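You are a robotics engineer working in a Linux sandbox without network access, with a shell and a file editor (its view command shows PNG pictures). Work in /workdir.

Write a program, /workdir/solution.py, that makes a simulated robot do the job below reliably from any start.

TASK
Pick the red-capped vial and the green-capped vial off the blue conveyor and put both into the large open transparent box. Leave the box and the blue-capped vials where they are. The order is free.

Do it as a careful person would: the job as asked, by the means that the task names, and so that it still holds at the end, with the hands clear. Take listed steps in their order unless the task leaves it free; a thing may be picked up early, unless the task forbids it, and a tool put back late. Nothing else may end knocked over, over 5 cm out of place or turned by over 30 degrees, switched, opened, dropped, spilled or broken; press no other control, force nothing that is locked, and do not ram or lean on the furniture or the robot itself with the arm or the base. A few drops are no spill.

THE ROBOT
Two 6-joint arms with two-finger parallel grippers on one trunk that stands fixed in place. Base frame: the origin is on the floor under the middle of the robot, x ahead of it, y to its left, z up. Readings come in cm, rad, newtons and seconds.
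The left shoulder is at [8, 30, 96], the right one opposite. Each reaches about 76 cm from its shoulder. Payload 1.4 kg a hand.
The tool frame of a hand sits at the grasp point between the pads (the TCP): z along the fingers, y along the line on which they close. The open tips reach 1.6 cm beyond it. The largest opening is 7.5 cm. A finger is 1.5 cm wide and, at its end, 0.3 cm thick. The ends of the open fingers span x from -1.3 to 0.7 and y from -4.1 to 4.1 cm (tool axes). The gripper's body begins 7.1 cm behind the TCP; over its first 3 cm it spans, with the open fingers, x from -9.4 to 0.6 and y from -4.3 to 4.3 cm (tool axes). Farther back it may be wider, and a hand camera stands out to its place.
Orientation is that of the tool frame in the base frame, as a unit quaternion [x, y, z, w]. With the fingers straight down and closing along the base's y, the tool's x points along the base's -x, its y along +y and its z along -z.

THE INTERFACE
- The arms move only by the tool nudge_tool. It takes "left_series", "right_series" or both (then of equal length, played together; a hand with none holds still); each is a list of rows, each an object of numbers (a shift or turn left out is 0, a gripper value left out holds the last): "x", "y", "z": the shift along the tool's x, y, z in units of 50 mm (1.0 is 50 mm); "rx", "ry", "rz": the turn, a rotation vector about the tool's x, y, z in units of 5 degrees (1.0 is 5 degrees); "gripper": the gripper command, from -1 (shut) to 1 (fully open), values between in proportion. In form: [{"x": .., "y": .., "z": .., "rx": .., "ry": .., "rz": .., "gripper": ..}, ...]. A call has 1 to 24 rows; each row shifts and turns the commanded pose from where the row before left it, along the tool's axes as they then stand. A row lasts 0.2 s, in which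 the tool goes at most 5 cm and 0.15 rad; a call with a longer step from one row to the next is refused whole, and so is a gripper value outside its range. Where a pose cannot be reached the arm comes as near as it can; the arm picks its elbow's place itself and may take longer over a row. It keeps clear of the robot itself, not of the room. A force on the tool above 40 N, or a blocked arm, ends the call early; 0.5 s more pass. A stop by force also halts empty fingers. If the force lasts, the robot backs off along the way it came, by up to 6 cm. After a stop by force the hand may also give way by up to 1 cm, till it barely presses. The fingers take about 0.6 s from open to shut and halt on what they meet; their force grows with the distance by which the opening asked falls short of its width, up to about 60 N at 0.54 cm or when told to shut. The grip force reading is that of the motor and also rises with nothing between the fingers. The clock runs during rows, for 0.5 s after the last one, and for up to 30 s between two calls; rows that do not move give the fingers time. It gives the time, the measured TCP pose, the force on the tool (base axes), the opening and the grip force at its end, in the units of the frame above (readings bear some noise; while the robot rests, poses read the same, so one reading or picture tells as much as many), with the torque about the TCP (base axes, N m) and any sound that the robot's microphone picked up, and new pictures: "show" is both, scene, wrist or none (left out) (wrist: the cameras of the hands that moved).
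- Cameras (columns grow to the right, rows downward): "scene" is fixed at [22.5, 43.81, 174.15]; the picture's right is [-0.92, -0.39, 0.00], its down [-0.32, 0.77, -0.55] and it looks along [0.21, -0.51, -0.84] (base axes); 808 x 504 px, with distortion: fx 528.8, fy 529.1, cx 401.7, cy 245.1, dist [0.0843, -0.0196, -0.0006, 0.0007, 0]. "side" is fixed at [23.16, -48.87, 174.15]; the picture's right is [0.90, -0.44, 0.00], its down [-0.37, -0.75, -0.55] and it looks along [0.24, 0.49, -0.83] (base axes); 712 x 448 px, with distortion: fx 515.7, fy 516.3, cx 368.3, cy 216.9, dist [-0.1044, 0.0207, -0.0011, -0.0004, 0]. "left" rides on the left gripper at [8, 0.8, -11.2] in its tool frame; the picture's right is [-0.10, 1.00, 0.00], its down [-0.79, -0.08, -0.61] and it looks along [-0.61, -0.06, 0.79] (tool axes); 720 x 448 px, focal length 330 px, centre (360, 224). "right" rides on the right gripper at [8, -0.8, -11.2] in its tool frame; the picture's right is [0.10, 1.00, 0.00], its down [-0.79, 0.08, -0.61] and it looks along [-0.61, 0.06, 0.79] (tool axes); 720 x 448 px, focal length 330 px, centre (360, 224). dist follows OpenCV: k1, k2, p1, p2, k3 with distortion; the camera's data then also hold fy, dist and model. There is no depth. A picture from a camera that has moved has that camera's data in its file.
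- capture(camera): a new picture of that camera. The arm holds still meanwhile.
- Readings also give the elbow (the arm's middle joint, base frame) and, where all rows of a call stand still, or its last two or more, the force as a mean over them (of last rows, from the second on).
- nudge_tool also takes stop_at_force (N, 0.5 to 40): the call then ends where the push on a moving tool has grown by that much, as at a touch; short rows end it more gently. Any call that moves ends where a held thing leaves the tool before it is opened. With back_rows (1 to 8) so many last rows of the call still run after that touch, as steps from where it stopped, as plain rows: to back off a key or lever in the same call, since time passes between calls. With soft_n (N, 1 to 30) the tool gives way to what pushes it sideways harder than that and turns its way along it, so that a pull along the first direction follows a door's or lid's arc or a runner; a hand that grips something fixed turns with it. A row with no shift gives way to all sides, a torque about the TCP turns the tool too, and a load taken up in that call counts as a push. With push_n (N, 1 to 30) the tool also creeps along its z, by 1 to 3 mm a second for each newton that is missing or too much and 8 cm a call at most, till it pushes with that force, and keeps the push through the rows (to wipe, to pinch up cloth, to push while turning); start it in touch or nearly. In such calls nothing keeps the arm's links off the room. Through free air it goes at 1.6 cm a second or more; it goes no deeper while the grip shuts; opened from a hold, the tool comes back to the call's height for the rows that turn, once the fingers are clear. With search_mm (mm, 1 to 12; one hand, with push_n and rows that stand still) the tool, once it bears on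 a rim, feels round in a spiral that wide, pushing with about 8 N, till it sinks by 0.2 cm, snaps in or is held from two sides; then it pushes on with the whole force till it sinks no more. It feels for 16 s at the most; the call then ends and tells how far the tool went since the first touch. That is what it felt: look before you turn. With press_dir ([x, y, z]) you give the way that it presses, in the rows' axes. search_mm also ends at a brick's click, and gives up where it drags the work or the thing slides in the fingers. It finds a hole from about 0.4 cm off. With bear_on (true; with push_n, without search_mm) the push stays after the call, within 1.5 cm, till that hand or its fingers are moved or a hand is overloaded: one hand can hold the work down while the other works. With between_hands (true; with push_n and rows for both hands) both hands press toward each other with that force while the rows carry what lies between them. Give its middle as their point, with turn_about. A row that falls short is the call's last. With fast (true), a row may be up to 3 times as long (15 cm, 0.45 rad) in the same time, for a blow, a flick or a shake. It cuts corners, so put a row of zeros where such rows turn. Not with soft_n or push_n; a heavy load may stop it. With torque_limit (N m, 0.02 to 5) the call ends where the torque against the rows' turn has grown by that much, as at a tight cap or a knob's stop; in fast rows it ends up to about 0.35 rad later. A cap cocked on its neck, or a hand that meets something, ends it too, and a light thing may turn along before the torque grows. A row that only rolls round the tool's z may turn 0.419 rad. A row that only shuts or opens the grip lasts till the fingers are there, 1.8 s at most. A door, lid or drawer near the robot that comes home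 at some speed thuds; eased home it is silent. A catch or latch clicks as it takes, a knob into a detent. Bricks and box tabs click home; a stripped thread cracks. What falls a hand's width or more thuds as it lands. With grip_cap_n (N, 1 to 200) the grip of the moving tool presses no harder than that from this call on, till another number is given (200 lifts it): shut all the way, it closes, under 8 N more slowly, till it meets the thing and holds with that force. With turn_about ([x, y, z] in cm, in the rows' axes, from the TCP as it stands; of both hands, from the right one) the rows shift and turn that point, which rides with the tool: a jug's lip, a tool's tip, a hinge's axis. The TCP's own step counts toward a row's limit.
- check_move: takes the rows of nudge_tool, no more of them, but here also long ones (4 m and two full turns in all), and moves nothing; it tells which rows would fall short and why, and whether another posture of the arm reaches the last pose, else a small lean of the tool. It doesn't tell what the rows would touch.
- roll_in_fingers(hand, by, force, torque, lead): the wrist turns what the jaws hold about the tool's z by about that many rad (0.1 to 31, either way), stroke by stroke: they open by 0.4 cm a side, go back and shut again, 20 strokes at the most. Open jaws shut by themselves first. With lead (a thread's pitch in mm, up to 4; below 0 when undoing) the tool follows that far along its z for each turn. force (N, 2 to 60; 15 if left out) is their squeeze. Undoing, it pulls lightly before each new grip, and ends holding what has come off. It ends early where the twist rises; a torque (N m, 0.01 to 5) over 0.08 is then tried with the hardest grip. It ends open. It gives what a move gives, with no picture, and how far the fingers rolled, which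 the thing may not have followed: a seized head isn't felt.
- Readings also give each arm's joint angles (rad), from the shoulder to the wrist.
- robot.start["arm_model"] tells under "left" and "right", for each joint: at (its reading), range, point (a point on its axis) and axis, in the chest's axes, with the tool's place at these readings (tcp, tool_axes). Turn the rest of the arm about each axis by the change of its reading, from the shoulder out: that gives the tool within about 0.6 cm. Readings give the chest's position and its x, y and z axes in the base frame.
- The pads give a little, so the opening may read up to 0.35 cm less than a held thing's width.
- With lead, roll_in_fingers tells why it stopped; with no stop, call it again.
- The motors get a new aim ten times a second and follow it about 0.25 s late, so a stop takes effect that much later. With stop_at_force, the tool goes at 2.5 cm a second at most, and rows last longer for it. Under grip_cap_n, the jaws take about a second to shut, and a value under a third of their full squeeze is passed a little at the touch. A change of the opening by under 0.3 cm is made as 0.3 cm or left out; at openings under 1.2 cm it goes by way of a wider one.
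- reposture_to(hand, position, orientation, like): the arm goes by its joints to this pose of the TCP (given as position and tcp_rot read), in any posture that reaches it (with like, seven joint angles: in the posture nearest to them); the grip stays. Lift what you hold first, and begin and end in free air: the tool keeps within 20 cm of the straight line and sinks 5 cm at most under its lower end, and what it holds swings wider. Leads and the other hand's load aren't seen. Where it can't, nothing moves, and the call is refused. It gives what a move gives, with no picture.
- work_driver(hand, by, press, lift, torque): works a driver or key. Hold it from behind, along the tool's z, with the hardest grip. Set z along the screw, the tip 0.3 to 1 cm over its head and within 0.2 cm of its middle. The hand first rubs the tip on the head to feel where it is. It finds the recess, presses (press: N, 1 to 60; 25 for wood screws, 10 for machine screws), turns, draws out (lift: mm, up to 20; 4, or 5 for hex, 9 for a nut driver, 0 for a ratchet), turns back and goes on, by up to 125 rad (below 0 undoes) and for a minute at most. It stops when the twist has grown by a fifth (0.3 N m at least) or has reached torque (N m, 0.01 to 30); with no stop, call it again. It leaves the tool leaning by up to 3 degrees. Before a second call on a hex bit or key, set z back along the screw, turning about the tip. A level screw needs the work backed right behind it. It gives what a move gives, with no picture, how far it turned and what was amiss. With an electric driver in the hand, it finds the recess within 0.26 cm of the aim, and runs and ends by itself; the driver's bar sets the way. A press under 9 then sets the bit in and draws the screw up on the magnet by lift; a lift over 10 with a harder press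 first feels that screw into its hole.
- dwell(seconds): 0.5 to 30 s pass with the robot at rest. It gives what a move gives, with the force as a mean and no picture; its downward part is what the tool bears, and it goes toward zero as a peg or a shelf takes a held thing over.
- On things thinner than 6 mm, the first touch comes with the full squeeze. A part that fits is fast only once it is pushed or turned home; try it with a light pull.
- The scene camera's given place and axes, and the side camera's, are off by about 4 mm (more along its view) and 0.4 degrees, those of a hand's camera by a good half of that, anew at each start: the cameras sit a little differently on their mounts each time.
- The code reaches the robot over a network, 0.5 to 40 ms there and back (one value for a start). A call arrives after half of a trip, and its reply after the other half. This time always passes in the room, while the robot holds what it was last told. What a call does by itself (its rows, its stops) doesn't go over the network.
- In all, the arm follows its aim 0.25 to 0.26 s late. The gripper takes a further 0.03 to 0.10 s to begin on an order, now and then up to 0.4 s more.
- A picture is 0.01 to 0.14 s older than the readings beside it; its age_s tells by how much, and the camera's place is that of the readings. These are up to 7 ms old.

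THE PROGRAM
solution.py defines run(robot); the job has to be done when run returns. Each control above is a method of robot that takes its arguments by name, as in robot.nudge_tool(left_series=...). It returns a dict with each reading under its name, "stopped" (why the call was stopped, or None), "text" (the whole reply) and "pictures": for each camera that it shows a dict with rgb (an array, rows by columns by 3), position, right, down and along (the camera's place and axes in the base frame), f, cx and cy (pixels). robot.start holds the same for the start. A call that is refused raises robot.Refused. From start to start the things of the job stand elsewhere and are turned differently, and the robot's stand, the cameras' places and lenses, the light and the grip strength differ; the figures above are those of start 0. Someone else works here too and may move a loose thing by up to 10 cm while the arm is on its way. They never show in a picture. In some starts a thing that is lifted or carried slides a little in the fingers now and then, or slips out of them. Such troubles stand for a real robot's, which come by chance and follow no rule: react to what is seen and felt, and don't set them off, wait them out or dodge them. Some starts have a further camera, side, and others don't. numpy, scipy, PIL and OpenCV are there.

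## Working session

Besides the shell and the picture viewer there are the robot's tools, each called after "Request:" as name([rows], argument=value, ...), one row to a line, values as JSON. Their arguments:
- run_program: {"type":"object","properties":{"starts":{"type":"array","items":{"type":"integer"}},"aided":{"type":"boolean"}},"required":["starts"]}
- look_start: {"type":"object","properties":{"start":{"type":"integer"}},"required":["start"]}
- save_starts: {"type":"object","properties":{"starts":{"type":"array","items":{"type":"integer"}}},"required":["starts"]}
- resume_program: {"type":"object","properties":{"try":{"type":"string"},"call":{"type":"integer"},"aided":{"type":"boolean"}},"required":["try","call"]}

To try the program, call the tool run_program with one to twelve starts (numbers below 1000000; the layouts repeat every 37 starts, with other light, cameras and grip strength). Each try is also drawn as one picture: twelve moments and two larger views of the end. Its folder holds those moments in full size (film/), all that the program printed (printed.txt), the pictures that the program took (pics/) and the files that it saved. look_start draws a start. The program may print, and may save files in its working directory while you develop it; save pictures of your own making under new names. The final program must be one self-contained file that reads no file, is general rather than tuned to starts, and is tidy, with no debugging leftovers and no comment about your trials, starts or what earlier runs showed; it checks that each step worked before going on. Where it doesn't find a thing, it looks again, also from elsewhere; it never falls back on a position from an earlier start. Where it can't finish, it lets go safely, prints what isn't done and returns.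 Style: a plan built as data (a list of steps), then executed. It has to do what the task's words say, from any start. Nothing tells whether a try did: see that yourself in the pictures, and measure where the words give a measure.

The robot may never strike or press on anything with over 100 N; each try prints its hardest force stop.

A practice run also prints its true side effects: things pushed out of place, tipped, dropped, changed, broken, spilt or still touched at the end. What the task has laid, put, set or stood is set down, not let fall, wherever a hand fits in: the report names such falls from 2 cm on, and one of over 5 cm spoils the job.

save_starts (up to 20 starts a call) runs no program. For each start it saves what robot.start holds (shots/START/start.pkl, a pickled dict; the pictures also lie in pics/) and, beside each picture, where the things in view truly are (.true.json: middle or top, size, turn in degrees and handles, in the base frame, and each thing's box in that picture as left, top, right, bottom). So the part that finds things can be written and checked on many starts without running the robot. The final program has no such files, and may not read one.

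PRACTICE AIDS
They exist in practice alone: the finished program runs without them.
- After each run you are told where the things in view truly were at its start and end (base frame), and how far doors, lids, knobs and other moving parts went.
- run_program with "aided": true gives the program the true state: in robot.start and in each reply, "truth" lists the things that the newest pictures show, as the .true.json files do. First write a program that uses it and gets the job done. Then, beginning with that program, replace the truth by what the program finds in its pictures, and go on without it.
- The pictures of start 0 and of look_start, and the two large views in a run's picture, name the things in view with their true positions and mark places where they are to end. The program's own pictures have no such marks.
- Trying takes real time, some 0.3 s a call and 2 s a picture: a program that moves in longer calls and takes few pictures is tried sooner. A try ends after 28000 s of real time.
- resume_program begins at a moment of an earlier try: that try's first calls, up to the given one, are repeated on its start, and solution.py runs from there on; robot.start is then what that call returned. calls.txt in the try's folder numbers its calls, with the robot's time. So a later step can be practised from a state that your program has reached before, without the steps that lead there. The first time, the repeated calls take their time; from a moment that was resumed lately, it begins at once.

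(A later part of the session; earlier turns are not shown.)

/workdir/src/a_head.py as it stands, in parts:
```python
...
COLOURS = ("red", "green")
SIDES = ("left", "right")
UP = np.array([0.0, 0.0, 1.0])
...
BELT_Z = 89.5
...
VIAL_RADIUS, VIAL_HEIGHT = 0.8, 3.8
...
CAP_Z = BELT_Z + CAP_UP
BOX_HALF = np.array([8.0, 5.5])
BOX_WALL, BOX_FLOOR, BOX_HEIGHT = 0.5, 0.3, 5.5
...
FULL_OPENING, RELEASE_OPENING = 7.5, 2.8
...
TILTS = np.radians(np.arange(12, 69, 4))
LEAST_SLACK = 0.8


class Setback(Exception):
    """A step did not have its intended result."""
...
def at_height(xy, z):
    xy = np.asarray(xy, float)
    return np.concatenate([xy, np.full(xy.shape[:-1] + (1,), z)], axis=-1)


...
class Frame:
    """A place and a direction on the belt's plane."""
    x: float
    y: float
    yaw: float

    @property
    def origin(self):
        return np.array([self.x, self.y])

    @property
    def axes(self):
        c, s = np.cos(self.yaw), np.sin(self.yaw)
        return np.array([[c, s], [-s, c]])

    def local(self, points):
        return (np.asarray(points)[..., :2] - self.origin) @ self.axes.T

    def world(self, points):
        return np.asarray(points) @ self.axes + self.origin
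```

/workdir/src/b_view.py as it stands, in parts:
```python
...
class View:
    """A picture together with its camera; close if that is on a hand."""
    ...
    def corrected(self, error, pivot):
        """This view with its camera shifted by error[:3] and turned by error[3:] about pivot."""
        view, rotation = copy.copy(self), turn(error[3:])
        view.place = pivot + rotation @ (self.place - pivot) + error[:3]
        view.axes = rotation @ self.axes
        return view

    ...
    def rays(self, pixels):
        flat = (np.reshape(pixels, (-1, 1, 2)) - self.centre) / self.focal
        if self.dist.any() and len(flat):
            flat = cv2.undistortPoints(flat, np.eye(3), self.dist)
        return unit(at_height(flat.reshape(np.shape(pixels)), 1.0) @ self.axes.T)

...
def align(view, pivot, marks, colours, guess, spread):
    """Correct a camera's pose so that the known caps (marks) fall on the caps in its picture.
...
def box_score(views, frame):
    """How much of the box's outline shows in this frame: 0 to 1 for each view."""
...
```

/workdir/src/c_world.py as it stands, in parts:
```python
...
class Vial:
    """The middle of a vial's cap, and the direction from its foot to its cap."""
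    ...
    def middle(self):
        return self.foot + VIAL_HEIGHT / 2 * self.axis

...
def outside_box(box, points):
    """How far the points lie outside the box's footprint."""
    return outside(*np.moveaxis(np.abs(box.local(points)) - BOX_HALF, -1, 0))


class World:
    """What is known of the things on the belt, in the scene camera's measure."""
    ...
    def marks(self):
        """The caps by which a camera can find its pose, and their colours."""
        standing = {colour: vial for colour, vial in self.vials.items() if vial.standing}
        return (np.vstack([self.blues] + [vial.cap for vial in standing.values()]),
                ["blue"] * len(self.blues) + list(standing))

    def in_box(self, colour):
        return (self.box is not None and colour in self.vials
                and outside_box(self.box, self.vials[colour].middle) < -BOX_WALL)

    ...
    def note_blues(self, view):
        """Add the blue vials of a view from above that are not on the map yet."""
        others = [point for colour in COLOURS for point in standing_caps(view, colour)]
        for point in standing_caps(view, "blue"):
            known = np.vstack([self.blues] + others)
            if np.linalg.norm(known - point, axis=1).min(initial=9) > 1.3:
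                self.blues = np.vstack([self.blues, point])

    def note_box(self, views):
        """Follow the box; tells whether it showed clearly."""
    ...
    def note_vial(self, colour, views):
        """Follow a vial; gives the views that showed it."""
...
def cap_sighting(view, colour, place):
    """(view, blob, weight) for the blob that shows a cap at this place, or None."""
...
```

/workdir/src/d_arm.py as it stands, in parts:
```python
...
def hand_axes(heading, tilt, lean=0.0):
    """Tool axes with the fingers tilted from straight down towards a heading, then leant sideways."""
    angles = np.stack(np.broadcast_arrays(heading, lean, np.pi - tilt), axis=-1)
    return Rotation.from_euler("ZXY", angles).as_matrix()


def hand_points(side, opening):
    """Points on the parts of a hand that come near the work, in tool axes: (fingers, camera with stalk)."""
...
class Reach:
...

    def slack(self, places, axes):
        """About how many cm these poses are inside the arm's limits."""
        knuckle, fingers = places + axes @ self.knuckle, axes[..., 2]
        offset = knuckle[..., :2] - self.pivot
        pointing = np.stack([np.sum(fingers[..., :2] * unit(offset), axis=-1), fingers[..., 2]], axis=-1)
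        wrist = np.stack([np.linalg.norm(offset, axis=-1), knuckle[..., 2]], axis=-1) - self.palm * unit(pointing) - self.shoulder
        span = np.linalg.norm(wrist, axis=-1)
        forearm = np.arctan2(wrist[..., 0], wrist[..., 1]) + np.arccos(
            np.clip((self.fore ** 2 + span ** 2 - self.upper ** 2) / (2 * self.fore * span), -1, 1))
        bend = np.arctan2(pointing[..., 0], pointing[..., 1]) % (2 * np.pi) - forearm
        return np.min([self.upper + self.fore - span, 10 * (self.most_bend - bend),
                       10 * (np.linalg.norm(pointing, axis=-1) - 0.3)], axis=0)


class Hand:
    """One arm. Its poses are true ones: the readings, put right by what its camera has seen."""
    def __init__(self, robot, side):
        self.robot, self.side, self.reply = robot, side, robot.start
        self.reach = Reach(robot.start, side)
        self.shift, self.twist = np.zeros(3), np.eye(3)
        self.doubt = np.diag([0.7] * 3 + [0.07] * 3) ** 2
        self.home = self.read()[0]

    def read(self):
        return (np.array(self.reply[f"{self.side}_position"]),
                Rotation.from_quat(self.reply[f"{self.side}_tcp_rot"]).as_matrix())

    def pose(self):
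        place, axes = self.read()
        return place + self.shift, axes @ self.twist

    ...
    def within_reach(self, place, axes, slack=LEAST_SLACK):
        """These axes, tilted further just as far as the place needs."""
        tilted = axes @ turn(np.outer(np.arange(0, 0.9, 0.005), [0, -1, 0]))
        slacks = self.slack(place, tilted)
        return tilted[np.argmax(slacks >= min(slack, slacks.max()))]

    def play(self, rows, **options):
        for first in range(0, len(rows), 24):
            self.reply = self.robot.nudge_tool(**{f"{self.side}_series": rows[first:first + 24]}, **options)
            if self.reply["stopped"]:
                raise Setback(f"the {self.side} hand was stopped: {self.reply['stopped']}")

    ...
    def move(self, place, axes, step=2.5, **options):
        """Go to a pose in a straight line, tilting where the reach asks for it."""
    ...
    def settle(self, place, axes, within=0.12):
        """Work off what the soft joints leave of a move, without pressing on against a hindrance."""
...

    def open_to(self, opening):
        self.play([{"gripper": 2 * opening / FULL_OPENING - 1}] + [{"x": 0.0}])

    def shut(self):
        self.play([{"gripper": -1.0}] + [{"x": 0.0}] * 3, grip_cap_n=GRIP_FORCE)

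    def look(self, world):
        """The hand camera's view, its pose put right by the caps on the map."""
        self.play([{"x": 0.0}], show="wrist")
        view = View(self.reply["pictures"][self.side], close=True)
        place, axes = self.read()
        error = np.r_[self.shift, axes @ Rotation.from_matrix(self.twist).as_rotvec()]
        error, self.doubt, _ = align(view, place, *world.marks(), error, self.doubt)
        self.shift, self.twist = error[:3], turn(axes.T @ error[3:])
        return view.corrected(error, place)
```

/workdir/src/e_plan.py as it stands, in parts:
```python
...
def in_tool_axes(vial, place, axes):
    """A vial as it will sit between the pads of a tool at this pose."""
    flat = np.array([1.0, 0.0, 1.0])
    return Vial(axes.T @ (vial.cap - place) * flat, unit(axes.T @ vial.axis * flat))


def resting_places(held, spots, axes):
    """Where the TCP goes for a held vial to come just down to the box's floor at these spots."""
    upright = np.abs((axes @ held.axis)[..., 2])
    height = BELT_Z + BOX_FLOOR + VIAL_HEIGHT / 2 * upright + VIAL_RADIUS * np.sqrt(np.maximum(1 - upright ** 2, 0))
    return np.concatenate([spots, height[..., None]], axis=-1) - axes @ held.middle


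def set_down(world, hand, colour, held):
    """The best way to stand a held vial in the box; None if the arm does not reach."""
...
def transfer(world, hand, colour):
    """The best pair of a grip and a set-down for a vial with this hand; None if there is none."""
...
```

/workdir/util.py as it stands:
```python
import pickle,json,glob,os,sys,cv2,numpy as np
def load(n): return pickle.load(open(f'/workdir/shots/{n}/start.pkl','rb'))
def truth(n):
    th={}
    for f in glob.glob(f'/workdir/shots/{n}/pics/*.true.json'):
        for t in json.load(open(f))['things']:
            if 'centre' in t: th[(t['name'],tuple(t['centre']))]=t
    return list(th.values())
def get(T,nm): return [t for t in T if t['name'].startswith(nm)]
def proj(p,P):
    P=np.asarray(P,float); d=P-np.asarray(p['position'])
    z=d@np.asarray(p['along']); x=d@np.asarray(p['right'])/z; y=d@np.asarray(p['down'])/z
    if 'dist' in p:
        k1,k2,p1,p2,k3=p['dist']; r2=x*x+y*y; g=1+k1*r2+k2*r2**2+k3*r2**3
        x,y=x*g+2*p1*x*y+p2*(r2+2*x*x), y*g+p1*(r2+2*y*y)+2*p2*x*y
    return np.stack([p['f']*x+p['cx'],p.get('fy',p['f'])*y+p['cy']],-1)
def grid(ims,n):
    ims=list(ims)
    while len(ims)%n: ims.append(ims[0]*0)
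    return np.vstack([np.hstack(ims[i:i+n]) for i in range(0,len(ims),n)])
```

View /workdir/start0/pics/000_scene.png

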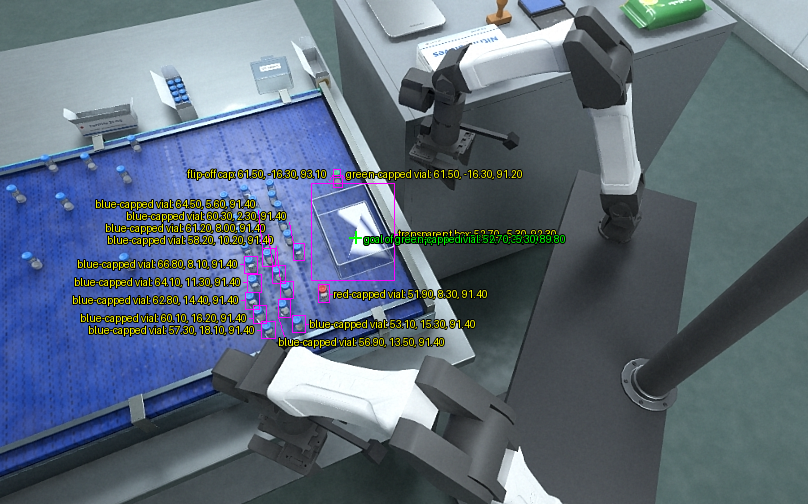

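View /workdir/runs/003_start0/film.png

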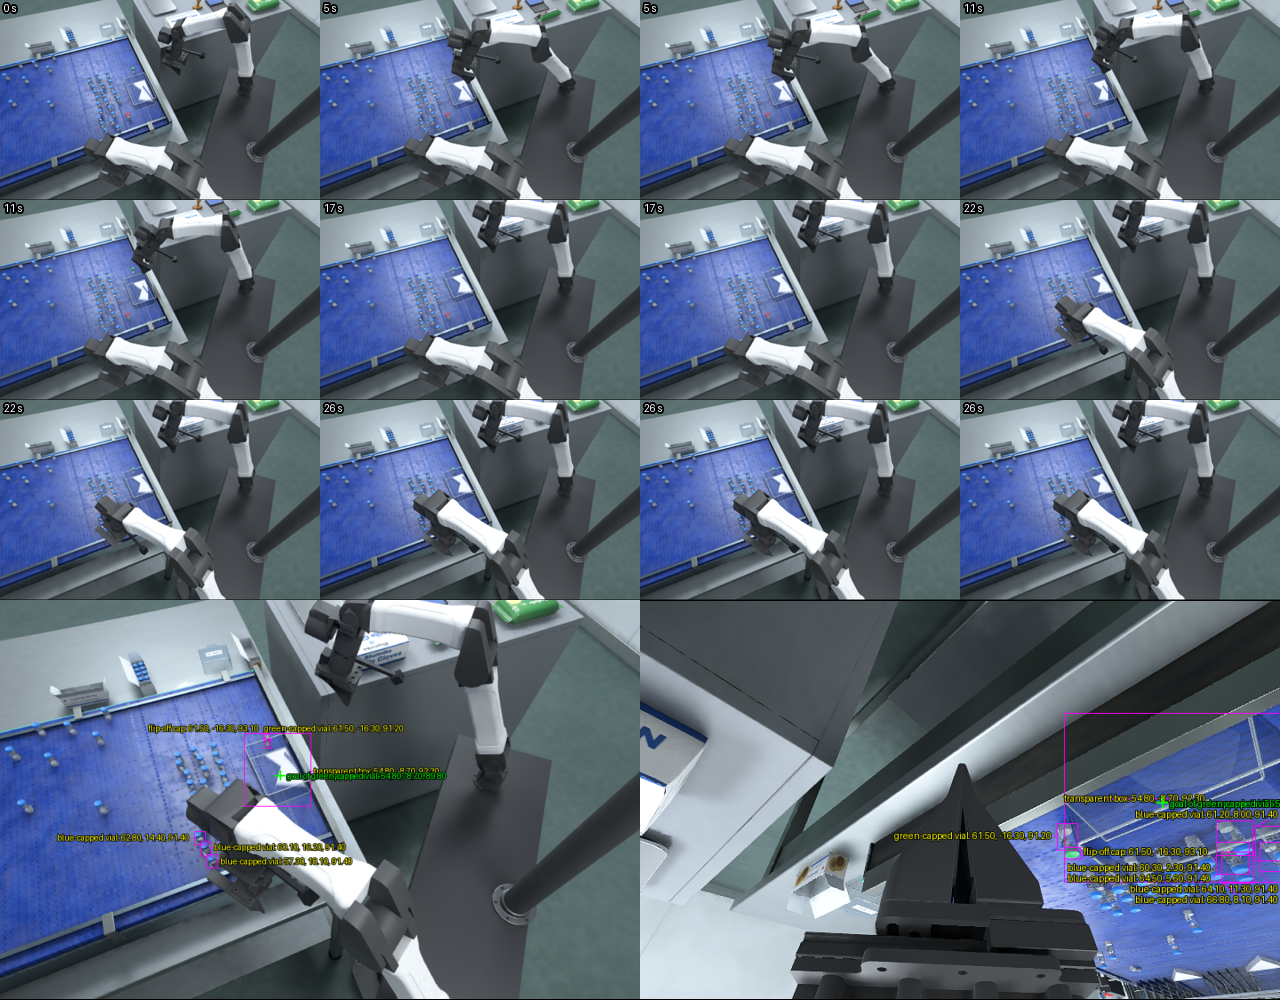

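```bash
cd /workdir; python - <<'EOF'
import re
s=open('src/d_arm.py').read()
s=s.replace("""        self.doubt = np.diag([0.7] * 3 + [0.07] * 3) ** 2
        self.home = self.read()[0]
""","""        self.doubt = np.diag([0.8, 0.8, 0.4] + [0.06] * 3) ** 2
        self.home = self.read()[0]
        self.held = None
""")
s=s.replace("""    def play(self, rows, **options):""","""    def above(self, place, axes, margin=2.5):
        \"\"\"The pose over a place at which the hand and what it holds pass the box's rim by a margin.\"\"\"
        points = np.vstack(hand_points(self.side, self.width))
        if self.held:
            points = np.vstack([points] + [end + VIAL_RADIUS * np.array([[1, 0, 0], [-1, 0, 0], [0, 0, 1], [0, 0, -1]])
                                           * (1 - abs(self.held.axis) ** 2) for end in (self.held.foot, self.held.cap)])
        for _ in range(4):
            place = at_height(place[:2], BELT_Z + BOX_HEIGHT + margin - (points @ axes[2]).min())
            axes = self.within_reach(place, axes)
        return place, axes

    def lookout(self, point):
        \"\"\"A pose from which the hand's camera has a good view of a point on the belt.\"\"\"
        heading, distance = self.reach.heading(point), np.linalg.norm(point[:2] - self.reach.pivot)
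        place = self.reach.pivot + np.clip(distance - 12, 34, 56) * np.array([np.cos(heading), np.sin(heading)])
        return self.above(place, hand_axes(heading, TILTS[0]), 4.0)

    def play(self, rows, **options):""")
s=s.replace("""    def open_to(self, opening):""","""    def rise(self, margin=2.5):
        \"\"\"Go straight up until clear of everything on the belt.\"\"\"
        now, axes = self.pose()
        place, axes = self.above(now, axes, margin)
        if place[2] > now[2] + 0.3:
            self.move(place, axes, step=1.2)
            self.settle(place, axes, within=0.5)

    def travel(self, place, axes, margin=2.5):
        self.rise(margin)
        self.move(place, axes)
        self.settle(place, axes, within=0.4)

    def open_to(self, opening):""")
open('src/d_arm.py','w').write(s)
EOF
cat > src/f_job.py <<'EOF'


# ---------------------------------------------------------------- the job

class Job:
    """The steps of the job. Each raises Setback if it does not have its result."""

    def __init__(self, robot):
        self.robot, self.world = robot, World()
        self.hands = {side: Hand(robot, side) for side in SIDES}
        self.side_error = None
        self.stance = None

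    # ---- looking

    def overview(self):
        """The views of the fixed cameras, the side camera's brought in line with the scene camera's."""
        views = [View(self.robot.capture(camera="scene")["pictures"]["scene"])]
        self.world.note_blues(views[0])
        if "side" in self.robot.start["pictures"]:
            side = View(self.robot.capture(camera="side")["pictures"]["side"])
            if self.side_error is None and len(self.world.blues):
                error, _, matched = align(side, side.place, *self.world.marks(), np.zeros(6), np.diag([0.8] * 3 + [0.011] * 3) ** 2)
                self.side_error = error if matched >= 5 else None
            if self.side_error is not None:
                views.append(side.corrected(self.side_error, side.place))
                self.world.note_blues(views[1])
        return views

    def inspect(self, hand=None, held=None):
        """Bring the map up to date with the fixed cameras and a hand's; gives the names of what showed."""
        views = self.overview()
        if hand:
            views.append(hand.look(self.world))
        seen = {"box"} if self.world.note_box(views) else set()
        return seen | {colour for colour in COLOURS if colour != held and self.world.note_vial(colour, views)}

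    def find(self, names, hands, held=None):
        """Look for things from one place after another until all of them have shown."""
        missing = set(names)
        for hand in hands:
            inward = -np.sign(hand.home[1])
            known = [self.world.place_of(name) for name in names if self.world.place_of(name) is not None]
            for point in known + [np.array([x, hand.home[1] + inward * y]) for x, y in SEARCH_POINTS]:
                if point[1] * inward < 12:
                    self.take_over(hand)
                    hand.travel(*hand.lookout(point))
                    missing -= self.inspect(hand, held)
                    if not missing:
                        return
        raise Setback(f"not found: {', '.join(sorted(missing))}")

    # ---- making room

    def park(self, hand):
        if np.linalg.norm(hand.read()[0][:2] - hand.home[:2]) > 3:
            hand.travel(*hand.above(hand.home, hand_axes(hand.reach.heading(hand.home), TILTS[0]), 4.0))

    def take_over(self, hand):
        for other in self.hands.values():
            if other is not hand:
                self.park(other)

    # ---- the steps

    def survey(self):
        missing = {"box", *COLOURS} - self.inspect()
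        if missing:
            self.find(missing, self.hands.values())

    def approach(self, hand, colour):
        """Bring the hand over the vial, following it and the box if they are moved meanwhile."""
        self.find({"box", colour}, [hand])
        for _ in range(4):
            choice = transfer(self.world, hand, colour)
            if choice is None:
                raise Setback(f"the {hand.side} hand cannot take the {colour} vial")
            self.stance, before = choice[0], copy.deepcopy(self.world)
            hand.open_to(self.stance.opening)
            hand.travel(*hand.above(self.stance.place, self.stance.axes))
            missing = {"box", colour} - self.inspect(hand)
            if missing:
                self.find(missing, [hand])
            elif self.world.agrees_with(before):
                return
        raise Setback(f"the {colour} vial or the box did not keep its place")

    def descend(self, hand, colour):
        """Lower the open fingers round the vial in stages, aiming anew after each."""
        first = self.world.vials[colour]
        offset = self.stance.place - first.cap
        for height in (4.6, 3.2, 1.6, 0.0, 0.0):
            place = self.world.vials[colour].cap + offset + height * UP
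            hand.move(place, self.stance.axes, step=1.0)
            hand.settle(place, self.stance.axes)
            seen = self.world.note_vial(colour, [hand.look(self.world)])
            if not seen or np.linalg.norm(self.world.vials[colour].cap - first.cap) > 1.0:
                raise Setback(f"the {colour} vial is not where it was")
        place, axes = hand.pose()
        gap = axes.T @ (self.world.vials[colour].cap + offset - place)
        if np.any(np.abs(gap) > [0.5, 0.35, 0.5]):
            raise Setback(f"the fingers did not get round the {colour} vial")

    def grip(self, hand, colour):
        held = in_tool_axes(self.world.vials[colour], *hand.pose())
        hand.shut()
        if not hand.holds:
            raise Setback(f"the fingers did not close on the {colour} vial")
        hand.held = held
        del self.world.vials[colour]

    def check_hold(self, hand, colour):
        """Make sure that the vial is in the fingers, and note how it sits there."""
        view = hand.look(self.world)
        place, axes = hand.pose()
        sighting = cap_sighting(view, colour, place + axes @ hand.held.cap)
        if not hand.holds or sighting is None:
            hand.held = None if not hand.holds else hand.held
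            raise Setback(f"the {colour} vial is no longer in the fingers")
        ray, origin = axes.T @ view.rays(sighting[1][:2]), axes.T @ (view.place - place)
        slide = np.linalg.lstsq(np.c_[hand.held.axis, -ray], origin - hand.held.cap, rcond=None)[0][0]
        hand.held = Vial(hand.held.cap + slide * hand.held.axis, hand.held.axis)

    def lift(self, hand, colour):
        place, axes = hand.pose()
        hand.move(place + 1.2 * UP, axes, step=0.6)
        self.check_hold(hand, colour)
        hand.rise(CARRY_MARGIN)
        self.check_hold(hand, colour)

    def carry(self, hand, colour):
        """Bring the vial over its place in the box, following the box if it is moved meanwhile."""
        for _ in range(4):
            self.stance, before = set_down(self.world, hand, colour, hand.held), copy.deepcopy(self.world)
            if self.stance is None:
                raise Setback(f"the {hand.side} hand does not reach into the box")
            hand.travel(*hand.above(self.stance.place, self.stance.axes, CARRY_MARGIN), CARRY_MARGIN)
            self.check_hold(hand, colour)
            if "box" not in self.inspect(hand, colour):
                self.find({"box"}, [hand], colour)
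            elif self.world.agrees_with(before):
                return
        raise Setback("the box did not keep its place")

    def lower(self, hand, colour):
        """Lower the vial in stages until it is on the box's floor."""
        self.stance = set_down(self.world, hand, colour, hand.held)
        axes = self.stance.axes
        spot = (self.stance.place + axes @ hand.held.middle)[:2]
        for height in (5.0, 3.2, 1.5, 0.0):
            place = resting_places(hand.held, spot, axes) + height * UP
            hand.move(place, axes, step=1.0)
            hand.settle(place, axes)
            self.check_hold(hand, colour)
        place = resting_places(hand.held, spot, axes)
        hand.settle(place, axes)
        if hand.pose()[0][2] > place[2] + 0.6:
            raise Setback(f"the {colour} vial did not get down to the box's floor")

    def release(self, hand, colour):
        place, axes = hand.pose()
        self.world.vials[colour] = Vial(place + axes @ hand.held.cap, axes @ hand.held.axis)
        hand.open_to(RELEASE_OPENING)
        hand.held = None
        for height in (1.5, 3.0):
            hand.move(place + height * UP, axes, step=1.0)
            hand.settle(place + height * UP, axes, within=0.2)
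        hand.rise()
        self.find({"box", colour}, [hand])
        if not self.world.in_box(colour):
            raise Setback(f"the {colour} vial is not in the box")

    def withdraw(self):
        for hand in self.hands.values():
            self.park(hand)

    def verify(self):
        self.survey()
        if self.undone():
            raise Setback("a vial is outside the box")

    # ---- the plan

    def undone(self):
        return [colour for colour in COLOURS if not self.world.in_box(colour)]

    def plan(self):
        """The steps that are left to do, as (step, arguments)."""
        steps = []
        for hand, colour in best_order(self.world, self.hands.values(), self.undone()):
            steps += [(step, (hand, colour)) for step in
                      (self.approach, self.descend, self.grip, self.lift, self.carry, self.lower, self.release)]
        return steps + [(self.withdraw, ()), (self.verify, ())]

    def back_off(self):
        """Let go safely and bring the hands clear."""
        for hand in self.hands.values():
            if hand.read()[0][2] > BELT_Z + 0.3 or hand.held:
                hand.open_to(RELEASE_OPENING)
                hand.held = None
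                hand.rise()
                self.park(hand)


def run(robot):
    job = Job(robot)
    for _ in range(ATTEMPTS):
        try:
            job.survey()
            for step, arguments in job.plan():
                step(*arguments)
            print("Both vials are in the box.")
            return
        except (Setback, robot.Refused) as setback:
            print(f"Setback: {setback}.")
            job.back_off()
    print(f"Not done: {' and '.join(job.undone())} vial not put into the box.")
EOF
python - <<'EOF'
s=open('/workdir/src/a_head.py').read()
s=s.replace("LEAST_SLACK = 0.8\n","""LEAST_SLACK = 0.8                   # how far a pose has to be inside the arm's reach
CARRY_MARGIN = 1.5                  # by which a held vial passes over the box's rim
SEARCH_POINTS = ((55, 22), (50, 38), (66, 10), (66, 30), (56, -8))     # ahead, and inward from a hand's home
ATTEMPTS = 3
""")
open('/workdir/src/a_head.py','w').write(s)
s=open('/workdir/src/c_world.py').read()
s=s.replace("""    def in_box(self, colour):""","""    def place_of(self, name):
        if name == "box":
            return self.box and self.box.origin
        return self.vials[name].cap[:2] if name in self.vials else None

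    def agrees_with(self, earlier):
        \"\"\"Whether the box and the vials are still about where an earlier map has them.\"\"\"
        corners = earlier.box.world(BOX_HALF * [[1, 1], [1, -1], [-1, 1], [-1, -1]])
        return (np.abs(outside_box(self.box, corners)).max() < 0.6
                and all(np.linalg.norm(vial.foot - self.vials[colour].foot) < 0.6 for colour, vial in earlier.vials.items()))

    def in_box(self, colour):""")
open('/workdir/src/c_world.py','w').write(s)
s=open('/workdir/src/d_arm.py').read()
s=s.replace("""    def slack(self, places, axes):
        return self.reach""","""    @property
    def holds(self):
        return 1.0 < self.width < 2.0

    def slack(self, places, axes):
        return self.reach""")
open('/workdir/src/d_arm.py','w').write(s)
s=open('/workdir/src/e_plan.py').read()
s+='''

def best_order(world, hands, colours):
    """The cheapest way to deal with these vials, as a list of (hand, colour)."""
    orders = []
    for order in itertools.permutations(sorted(colours)):
        future, moves, total = copy.deepcopy(world), [], 0.0
        for colour in order:
            options = [(choice[0].cost + choice[1].cost + crossing(hand, choice), hand, *choice)
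                       for hand in hands if (choice := transfer(future, hand, colour))]
            if not options:
                total += 1000
                continue
            cost, hand, grip, down = min(options, key=lambda option: option[0])
            held = in_tool_axes(future.vials[colour], grip.place, grip.axes)
            future.vials[colour] = Vial(down.place + down.axes @ held.cap, down.axes @ held.axis)
            moves.append((hand, colour))
            total += cost
        orders.append((total, moves))
        if total < 1.0:
            break
    return min(orders, key=lambda order: order[0])[1]


def crossing(hand, stances):
    """The cost of working near the other hand's home."""
    return 0.02 * max(0, *(-np.sign(hand.home[1]) * stance.place[1] - 8 for stance in stances)) ** 2
'''
open('/workdir/src/e_plan.py','w').write(s)
EOF
cat > dev_suffix.py <<'EOF'


# ======================= DEV ONLY =======================
import pickle, time, traceback
np.set_printoptions(linewidth=220, suppress=True, precision=2)
_LOG, _TRUTH, _N = [], {}, [0]
NO_SIDE = False
#OPTIONS

class _Robot:
    def __init__(self, robot):
        self._r, self.start, self.Refused = robot, robot.start, robot.Refused
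        if NO_SIDE:
            self.start = dict(self.start); self.start['pictures'] = {k: v for k, v in self.start['pictures'].items() if k != 'side'}
        self._note('start', {}, self.start)
    def _note(self, name, kw, rep):
        rep2 = dict(rep)
        if rep.get('pictures'):
            rep2['pictures'] = {k: dict(p, rgb=cv2.imencode('.png', p['rgb'])[1]) for k, p in rep['pictures'].items()}
        _LOG.append((name, kw, rep2))
        for t in rep.get('truth') or []:
            if 'centre' in t: _TRUTH[t['name'].split('-')[0].split(' ')[-1]] = t
    def __getattr__(self, name):
        def call(**kw):
            rep = getattr(self._r, name)(**kw); _N[0] += 1
            self._note(name, kw, rep)
            if 'out of reach' in rep.get('text', '') or rep.get('stopped'): print('   !!', _N[0], rep.get('stopped'), [l for l in rep['text'].split('\n') if 'reach' in l or 'clear' in l])
            return rep
        return call

def _desc(s):
    if s is None: return 'None'
    e = Rotation.from_matrix(s.axes).as_euler('ZXY', degrees=True)
    return '%s h%.0f t%.0f l%.0f o%.1f room %.2f c %.2f' % (s.place, e[0], (180 - e[2]) % 360, e[1], s.opening, s.room, s.cost)

def _wrap(owner, name, after, before=None):
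    get = (lambda: globals()[name]) if owner is None else (lambda: getattr(owner, name))
    old = get()
    def new(*a, **k):
        if before: before(*a, **k)
        t0 = time.process_time(); r = old(*a, **k); after(r, time.process_time() - t0, *a, **k); return r
    new.__name__ = name
    if owner is None: globals()[name] = new
    else: setattr(owner, name, new)

_M = [0]
def _a_align(r, dt, *a): _M[0] = r[2]
_wrap(None, 'align', _a_align)
def _a_look(r, dt, h, w):
    print('   look #%d %s at %s n=%d shift %s twist %s sd %s w %.2f F %s %.1fs' % (_N[0], h.side[0], h.pose()[0], _M[0], h.shift, np.degrees(Rotation.from_matrix(h.twist).as_rotvec()), np.sqrt(np.diag(h.doubt))[:3], h.width, h.reply[h.side + '_force'], dt))
    _LOG.append(('state', _N[0], dict(side=h.side, shift=h.shift.copy(), twist=h.twist.copy(), doubt=h.doubt.copy(), blues=w.blues.copy(), vials={c: (v.cap, v.axis) for c, v in w.vials.items()}, box=w.box and (w.box.x, w.box.y, w.box.yaw), held=h.held and (h.held.cap, h.held.axis))))
_wrap(Hand, 'look', _a_look)
def _a_settle(r, dt, h, place, axes, within=0.12):
    if r > within: print('   settle #%d left %s' % (_N[0], place - h.pose()[0]))
_wrap(Hand, 'settle', _a_settle)
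def _a_vial(r, dt, w, c, views):
    v = w.vials.get(c); t = _TRUTH.get(c)
    print('   vial %s %s %s seen %d/%d %s' % (c, v and v.cap, v and ('' if v.standing else v.axis), len(r), len(views), '' if t is None or v is None else 'true %s tilt %s d %s' % (t['centre'], t['tilt'], v.middle[:2] - t['centre'][:2])))
_wrap(World, 'note_vial', _a_vial)
def _a_box(r, dt, w, views):
    t = _TRUTH.get('box')
    print('   box %s %s scores %s %s %.1fs' % (r, w.box and '%s %.1f' % (w.box.origin, np.degrees(w.box.yaw) % 180), w.box and [round(box_score([v], w.box), 2) for v in views], '' if t is None or w.box is None else 'd %s %.1f' % (w.box.origin - t['centre'][:2], (np.degrees(w.box.yaw) - t['yaw'] + 90) % 180 - 90), dt))
_wrap(World, 'note_box', _a_box)
_wrap(None, 'best_order', lambda r, dt, *a: print('ORDER', [(h.side, c) for h, c in r], '%.1fs' % dt))
_wrap(Job, 'check_hold', lambda r, dt, j, h, c: print('   hold', h.held.cap, h.held.axis, 'foot', h.pose()[0] + h.pose()[1] @ h.held.foot, _TRUTH.get(c, {}).get('foot_top_z'), _TRUTH.get(c, {}).get('tilt'), 'gf', h.reply[h.side + '_gripper_force']))
for _s in ('survey', 'approach', 'descend', 'grip', 'lift', 'carry', 'lower', 'release', 'withdraw', 'verify', 'back_off'):
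    _wrap(Job, _s, (lambda s: lambda r, dt, j, *a: print('  stance', _desc(j.stance)) if s in ('approach', 'lower') else None)(_s),
          (lambda s: lambda j, *a: print(s.upper(), '#%d' % _N[0], *[getattr(x, 'side', x) for x in a]))(_s))

_run = run
def run(robot):
    try:
        _run(_Robot(robot))
    except Exception:
        traceback.print_exc(file=__import__('sys').stdout); raise
    finally:
        pickle.dump(_LOG, open('log.pkl', 'wb'))
EOF
cat > build.py <<'EOF'
import sys,glob
src=''.join(open(f).read() for f in sorted(glob.glob('/workdir/src/*.py')))
if 'final' not in sys.argv:
    src+=open('/workdir/dev_suffix.py').read().replace('#OPTIONS','\n'.join(a for a in sys.argv[1:] if '=' in a))
open('/workdir/solution.py','w').write(src)
compile(src,'solution.py','exec')
print(len(src.splitlines()),'lines')
EOF
python build.py
cat > e7.py <<'EOF'
from util import *
import time
exec(''.join(open(f).read() for f in sorted(glob.glob('src/*.py'))))
np.set_printoptions(linewidth=200,suppress=True,precision=2)
class Rb:
    def capture(s,camera): return {'pictures':{camera:s.start['pictures'][camera]}}
noside='noside' in sys.argv
for n in [int(a) for a in sys.argv[1:] if a.isdigit()] or range(37):
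    r=Rb(); r.start=load(n); T=truth(n)
    if noside: del r.start['pictures']['side']
    j=Job(r); t0=time.time(); seen=j.inspect(); w=j.world
    out=f'{n:2d} {sorted(seen)} blues {len(w.blues)} side {j.side_error is not None}'
    for c in COLOURS:
        if c in w.vials and get(T,c): out+=f' {c} {w.vials[c].cap-np.r_[get(T,c)[0]["centre"][:2],CAP_Z]} {w.vials[c].standing}'
    b=get(T,'transp')[0]
    if w.box: out+=f' box {w.box.origin-b["centre"][:2]} {(np.degrees(w.box.yaw)-b["yaw"]+90)%180-90:.1f}'
    print(out,'%.1fs'%(time.time()-t0))
EOF
python e7.py
```

```text
1189 lines
 0 ['box', 'green', 'red'] blues 38 side True red [ 0.52  0.04 -0.02] True green [ 0.57  0.14 -0.04] True box [0.56 0.01] 0.3 5.3s
 1 ['box', 'green', 'red'] blues 34 side True red [-0.15  0.81 -0.01] True green [-0.08  0.86 -0.02] True box [-0.22  0.8 ] 0.6 3.7s
 2 ['box', 'green', 'red'] blues 31 side True red [-0.27 -0.69 -0.03] True green [-0.24 -0.93  0.  ] True box [-0.26 -0.85] -0.3 4.1s
 3 ['box', 'green', 'red'] blues 30 side True red [ 0.39 -0.14 -0.01] True green [ 0.21  0.18 -0.02] True box [0.37 0.05] -0.6 4.6s
 4 ['box', 'green', 'red'] blues 35 side True red [ 0.88 -0.01 -0.01] True green [ 0.99 -0.02 -0.02] True box [ 0.95 -0.02] 0.3 3.7s
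 5 ['box', 'green', 'red'] blues 36 side True red [-0.76  0.04 -0.01] True green [-0.53  0.08  0.  ] True box [-0.53  0.08] -0.2 4.3s
 6 ['box', 'green', 'red'] blues 36 side True red [-0.3   0.31 -0.01] True green [-0.37  0.21 -0.02] True box [-0.23  0.33] 0.4 4.8s
 7 ['box', 'green', 'red'] blues 33 side True red [ 0.07 -0.22 -0.01] True green [ 0.07 -0.25 -0.02] True box [ 0.11 -0.25] 0.2 4.8s
 8 ['box', 'green', 'red'] blues 32 side True red [-0.18  0.85 -0.03] True green [-0.17  0.28  0.01] True box [-0.21  0.45] 0.1 4.5s
 9 ['box', 'green', 'red'] blues 27 side True red [-0.02  0.3   0.01] True green [ 0.06 -0.07  0.01] True box [-0.01  0.11] -0.6 4.0s
10 ['box', 'green', 'red'] blues 25 side True red [-0.2  -0.8  -0.01] True green [-0.12 -0.94  0.01] True box [-0.15 -0.85] 0.1 4.8s
11 ['box', 'green', 'red'] blues 28 side True red [-0.25  0.17 -0.03] True green [-0.14  0.12 -0.  ] True box [-0.24  0.13] 0.1 4.4s
12 ['box', 'green', 'red'] blues 29 side True red [-0.48  1.3  -0.03] True green [-0.25  0.7  -0.03] True box [-0.32  0.94] -0.2 4.4s
13 ['box', 'green', 'red'] blues 37 side True red [ 0.19 -0.22 -0.03] True green [ 0.46 -0.03 -0.02] True box [ 0.33 -0.09] 0.3 3.8s
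14 ['box', 'green', 'red'] blues 31 side True red [-0.48  0.3   0.01] True green [-0.6   0.43 -0.02] True box [-0.6   0.24] 0.1 4.5s
15 ['box', 'green', 'red'] blues 38 side True red [-0.14 -0.38 -0.01] True green [-0.19 -0.34 -0.01] True box [-0.17 -0.25] 1.0 4.3s
16 ['box', 'green', 'red'] blues 27 side True red [ 0.03  0.25 -0.  ] True green [-0.11  0.1   0.02] True box [0.01 0.05] -1.1 4.9s
17 ['box', 'green', 'red'] blues 37 side True red [ 0.37 -1.26 -0.01] True green [ 0.43 -1.67  0.  ] True box [ 0.55 -1.45] -0.3 4.7s
18 ['box', 'green', 'red'] blues 38 side True red [ 0.25 -0.52 -0.  ] True green [ 0.04 -0.42 -0.01] True box [ 0.12 -0.5 ] -0.6 4.7s
19 ['box', 'green', 'red'] blues 30 side True red [ 0.65 -0.19  0.01] True green [ 0.55 -0.19 -0.01] True box [ 0.64 -0.18] -0.6 4.9s
20 ['box', 'green', 'red'] blues 28 side True red [ 0.29  0.4  -0.01] True green [ 0.39  0.57 -0.02] True box [0.37 0.5 ] 0.3 4.2s
21 ['box', 'green', 'red'] blues 28 side True red [-0.4   0.02 -0.  ] True green [-0.65 -0.   -0.  ] True box [-0.52  0.08] -1.1 4.3s
22 ['box', 'green', 'red'] blues 27 side True red [-0.84  0.07  0.01] True green [-0.47  0.09 -0.  ] True box [-0.63  0.16] 0.4 4.3s
23 ['box', 'green', 'red'] blues 33 side True red [-0.37 -0.66  0.01] True green [-0.25 -0.61  0.01] True box [-0.26 -0.56] -0.5 4.0s
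24 ['box', 'green', 'red'] blues 29 side True red [-0.42  0.42 -0.01] True green [-0.55  0.44 -0.01] True box [-0.46  0.44] -0.1 4.4s
25 ['box', 'green', 'red'] blues 41 side True red [-0.04 -0.56 -0.02] True green [-0.16 -0.58 -0.03] True box [-0.08 -0.68] -0.6 4.7s
26 ['box', 'green', 'red'] blues 37 side True red [-0.02 -0.83 -0.01] True green [ 0.04 -0.95 -0.01] True box [-0.11 -0.96] -0.3 4.1s
27 ['box', 'green', 'red'] blues 38 side True red [ 1.27  0.02 -0.01] True green [ 1.53 -0.18 -0.02] True box [ 1.32 -0.17] 0.2 3.6s
28 ['box', 'green', 'red'] blues 36 side True red [-0.09 -0.13 -0.  ] True green [-0.24 -0.05 -0.02] True box [-0.17 -0.04] -0.4 3.9s
29 ['box', 'green', 'red'] blues 34 side True red [ 0.63 -0.29 -0.  ] True green [ 0.63 -0.3  -0.03] True box [ 0.61 -0.3 ] 0.1 3.3s
30 ['box', 'green', 'red'] blues 36 side True red [ 0.42  0.22 -0.01] True green [ 0.29  0.25 -0.02] True box [0.36 0.3 ] -0.1 5.2s
31 ['box', 'green', 'red'] blues 37 side True red [-0.33 -0.18 -0.03] True green [-0.37 -0.13 -0.03] True box [-0.37 -0.16] 0.4 3.8s
32 ['box', 'green', 'red'] blues 38 side True red [-0.08 -0.18 -0.  ] True green [-0.2  -0.14 -0.01] True box [-0.15 -0.13] 0.3 4.0s
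33 ['box', 'green', 'red'] blues 27 side True red [-0.57  0.49 -0.01] True green [-0.27  0.18 -0.03] True box [-0.24  0.46] -0.2 3.7s
34 ['box', 'green', 'red'] blues 38 side True red [-1.13 -0.09  0.  ] True green [-0.81 -0.47 -0.01] True box [-0.99 -0.25] 0.1 3.9s
35 ['box', 'green', 'red'] blues 34 side True red [ 1.19  0.87 -0.02] True green [ 1.23  0.74 -0.02] True box [1.19 0.83] -0.1 3.6s
36 ['box', 'green', 'red'] blues 34 side True red [ 0.99  0.08 -0.01] True green [ 1.37 -0.27 -0.02] True box [ 1.23 -0.01] -0.1 3.7s
```

Request:
run_program(starts=[0], aided=true)

```text
start 0: the program ran to its end; ended at 180 s after 176 calls; force stops 0; side effects: none; picture: runs/004_start0/film.png
truly, at the start (base frame, cm): red-capped vial middle [51.9, 8.3, 91.4], turned -114.0 degrees; transparent box top [52.7, -5.3, 89.8], turned 135.0 degrees; green-capped vial middle [61.5, -16.3, 91.2], turned 45.0 degrees; blue-capped vial middle [53.1, 15.3, 91.4], turned -10.0 degrees; blue-capped vial middle [57.3, 18.1, 91.4], turned -109.0 degrees; blue-capped vial middle [56.9, 13.5, 91.4], turned 130.0 degrees; blue-capped vial middle [60.1, 16.2, 91.4], turned -13.0 degrees; flip-off cap middle [61.5, -16.3, 93.1], turned 45.0 degrees; blue-capped vial middle [58.2, 10.2, 91.4], turned 64.0 degrees; blue-capped vial middle [62.8, 14.4, 91.4], turned 179.0 degrees; transparent box middle [52.7, -5.3, 92.3], turned 135.0 degrees; blue-capped vial middle [61.2, 8.0, 91.4], turned -64.0 degrees; blue-capped vial middle [64.1, 11.3, 91.4], turned -147.0 degrees; blue-capped vial middle [60.3, 2.3, 91.4], turned -149.0 degrees; blue-capped vial middle [64.5, 5.6, 91.4], turned 78.0 degrees; blue-capped vial middle [66.8, 8.1, 91.4], turned -127.0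 degrees
truly, at the end (base frame, cm): red-capped vial middle [49.8, -2.7, 91.8], turned -124.0 degrees; transparent box top [52.7, -5.3, 89.8], turned 135.0 degrees; green-capped vial middle [54.5, -6.6, 91.6], turned 58.0 degrees; blue-capped vial middle [53.1, 15.3, 91.4], turned -10.0 degrees; blue-capped vial middle [57.3, 18.1, 91.4], turned -109.0 degrees; blue-capped vial middle [56.9, 13.5, 91.4], turned 130.0 degrees; blue-capped vial middle [60.1, 16.2, 91.4], turned -13.0 degrees; blue-capped vial middle [58.2, 10.2, 91.4], turned 64.0 degrees; flip-off cap middle [54.5, -6.6, 93.5], turned 58.0 degrees; blue-capped vial middle [62.8, 14.4, 91.4], turned 179.0 degrees; transparent box middle [52.7, -5.3, 92.3], turned 135.0 degrees; blue-capped vial middle [61.2, 8.0, 91.4], turned -64.0 degrees; blue-capped vial middle [64.1, 11.3, 91.4], turned -147.0 degrees; blue-capped vial middle [60.3, 2.3, 91.4], turned -149.0 degrees; blue-capped vial middle [64.5, 5.6, 91.4], turned 78.0 degrees; blue-capped vial middle [66.8, 8.1, 91.4], turned -127.0 degrees
 2.5   0.53] sd [0.06 0.03 0.05] w 1.45 F [-5.6, 4.9, -2.1] 0.7s
   hold [-0.07  0.    0.43] [-0.48 -0.   -0.88] foot [52.13 -1.83 96.36] [96.8, 100.7] 4 gf 15.8
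   look #139 l at [ 51.69  -1.5  100.18] n=26 shift [ 0.65  0.7  -0.75] twist [-1.14  2.49  0.53] sd [0.04 0.02 0.03] w 1.45 F [-5.0, 4.0, -2.1] 0.5s
   box True [53.21 -5.33] 135.0 scores [np.float32(0.39), np.float32(0.93), np.float32(0.5)] d [ 0.51 -0.03] -0.0 0.3s
   vial green [55.11 -6.5  93.33]  seen 2/3 true [54.5, -6.6, 91.6] tilt 0 d [0.61 0.1 ]
LOWER #139 left red
   settle #141 left [ 0.01 -0.1   0.82]
   look #142 l at [50.5  -2.54 97.81] n=22 shift [ 0.65  0.75 -0.8 ] twist [-1.03  2.55  0.57] sd [0.06 0.03 0.04] w 1.45 F [7.0, -3.8, 2.3] 0.4s
   hold [-0.09  0.    0.39] [-0.48 -0.   -0.88] foot [50.75 -2.73 93.99] [94.5, 98.3] 1 gf 15.4
   settle #145 left [-0.08  0.04 -1.07]
   look #146 l at [50.62 -2.74 98.04] n=22 shift [ 0.67  0.77 -0.75] twist [-1.19  2.5   0.66] sd [0.06 0.03 0.04] w 1.45 F [-6.0, 4.6, -2.5] 0.5s
   hold [-0.09  0.    0.39] [-0.48 -0.   -0.88] foot [50.9  -2.93 94.21] [94.7, 98.6] 1 gf 14.8
   settle #155 left [-0.06 -0.03  0.14]
   look #156 l at [50.54 -2.81 95.06] n=18 shift [ 0.65  0.68 -0.68] twist [-1.14  2.63  0.75] sd [0.07 0.03 0.05] w 1.45 F [-2.7, 3.0, -1.1] 0.6s
   hold [-0.08  0.    0.41] [-0.48 -0.   -0.88] foot [50.74 -2.97 91.21] [91.7, 95.5] 0 gf 15.8
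   look #163 l at [50.54 -2.77 93.61] n=16 shift [ 0.62  0.65 -0.63] twist [-1.18  2.82  0.83] sd [0.07 0.03 0.04] w 1.45 F [3.8, -1.8, 1.5] 0.6s
   hold [-0.09  0.    0.39] [-0.48 -0.   -0.88] foot [50.75 -2.91 89.79] [90.2, 94.0] 0 gf 15.1
  stance [50.53 -2.7  93.67] h-37 t29 l0 o2.8 room 1.67 c -0.17
RELEASE #163 left red
   look #173 l at [ 41.31   4.09 100.57] n=24 shift [ 0.63  0.6  -0.4 ] twist [-1.12  2.28  0.63] sd [0.06 0.04 0.06] w 2.75 F [4.9, -3.7, 2.5] 0.4s
   box True [53.3  -5.28] 135.2 scores [np.float32(0.43), np.float32(0.95), np.float32(0.39)] d [0.6  0.02] 0.2 0.2s
   vial red [50.45 -2.69 93.33]  seen 2/3 true [49.8, -2.7, 91.8] tilt 0 d [0.65 0.01]
   vial green [55.13 -6.49 93.33]  seen 2/3 true [54.5, -6.6, 91.6] tilt 0 d [0.63 0.11]
WITHDRAW #173
VERIFY #174
SURVEY #174
   box True [53.26 -5.3 ] 135.4 scores [np.float32(0.64), np.float32(0.95)] d [0.56 0.  ] 0.4 0.1s
   vial red [50.4  -2.73 93.32]  seen 2/2 true [49.8, -2.7, 91.8] tilt 0 d [ 0.6  -0.03]
   vial green [55.11 -6.55 93.34]  seen 2/2 true [54.5, -6.6, 91.6] tilt 0 d [0.61 0.05]
Both vials are in the box.
```

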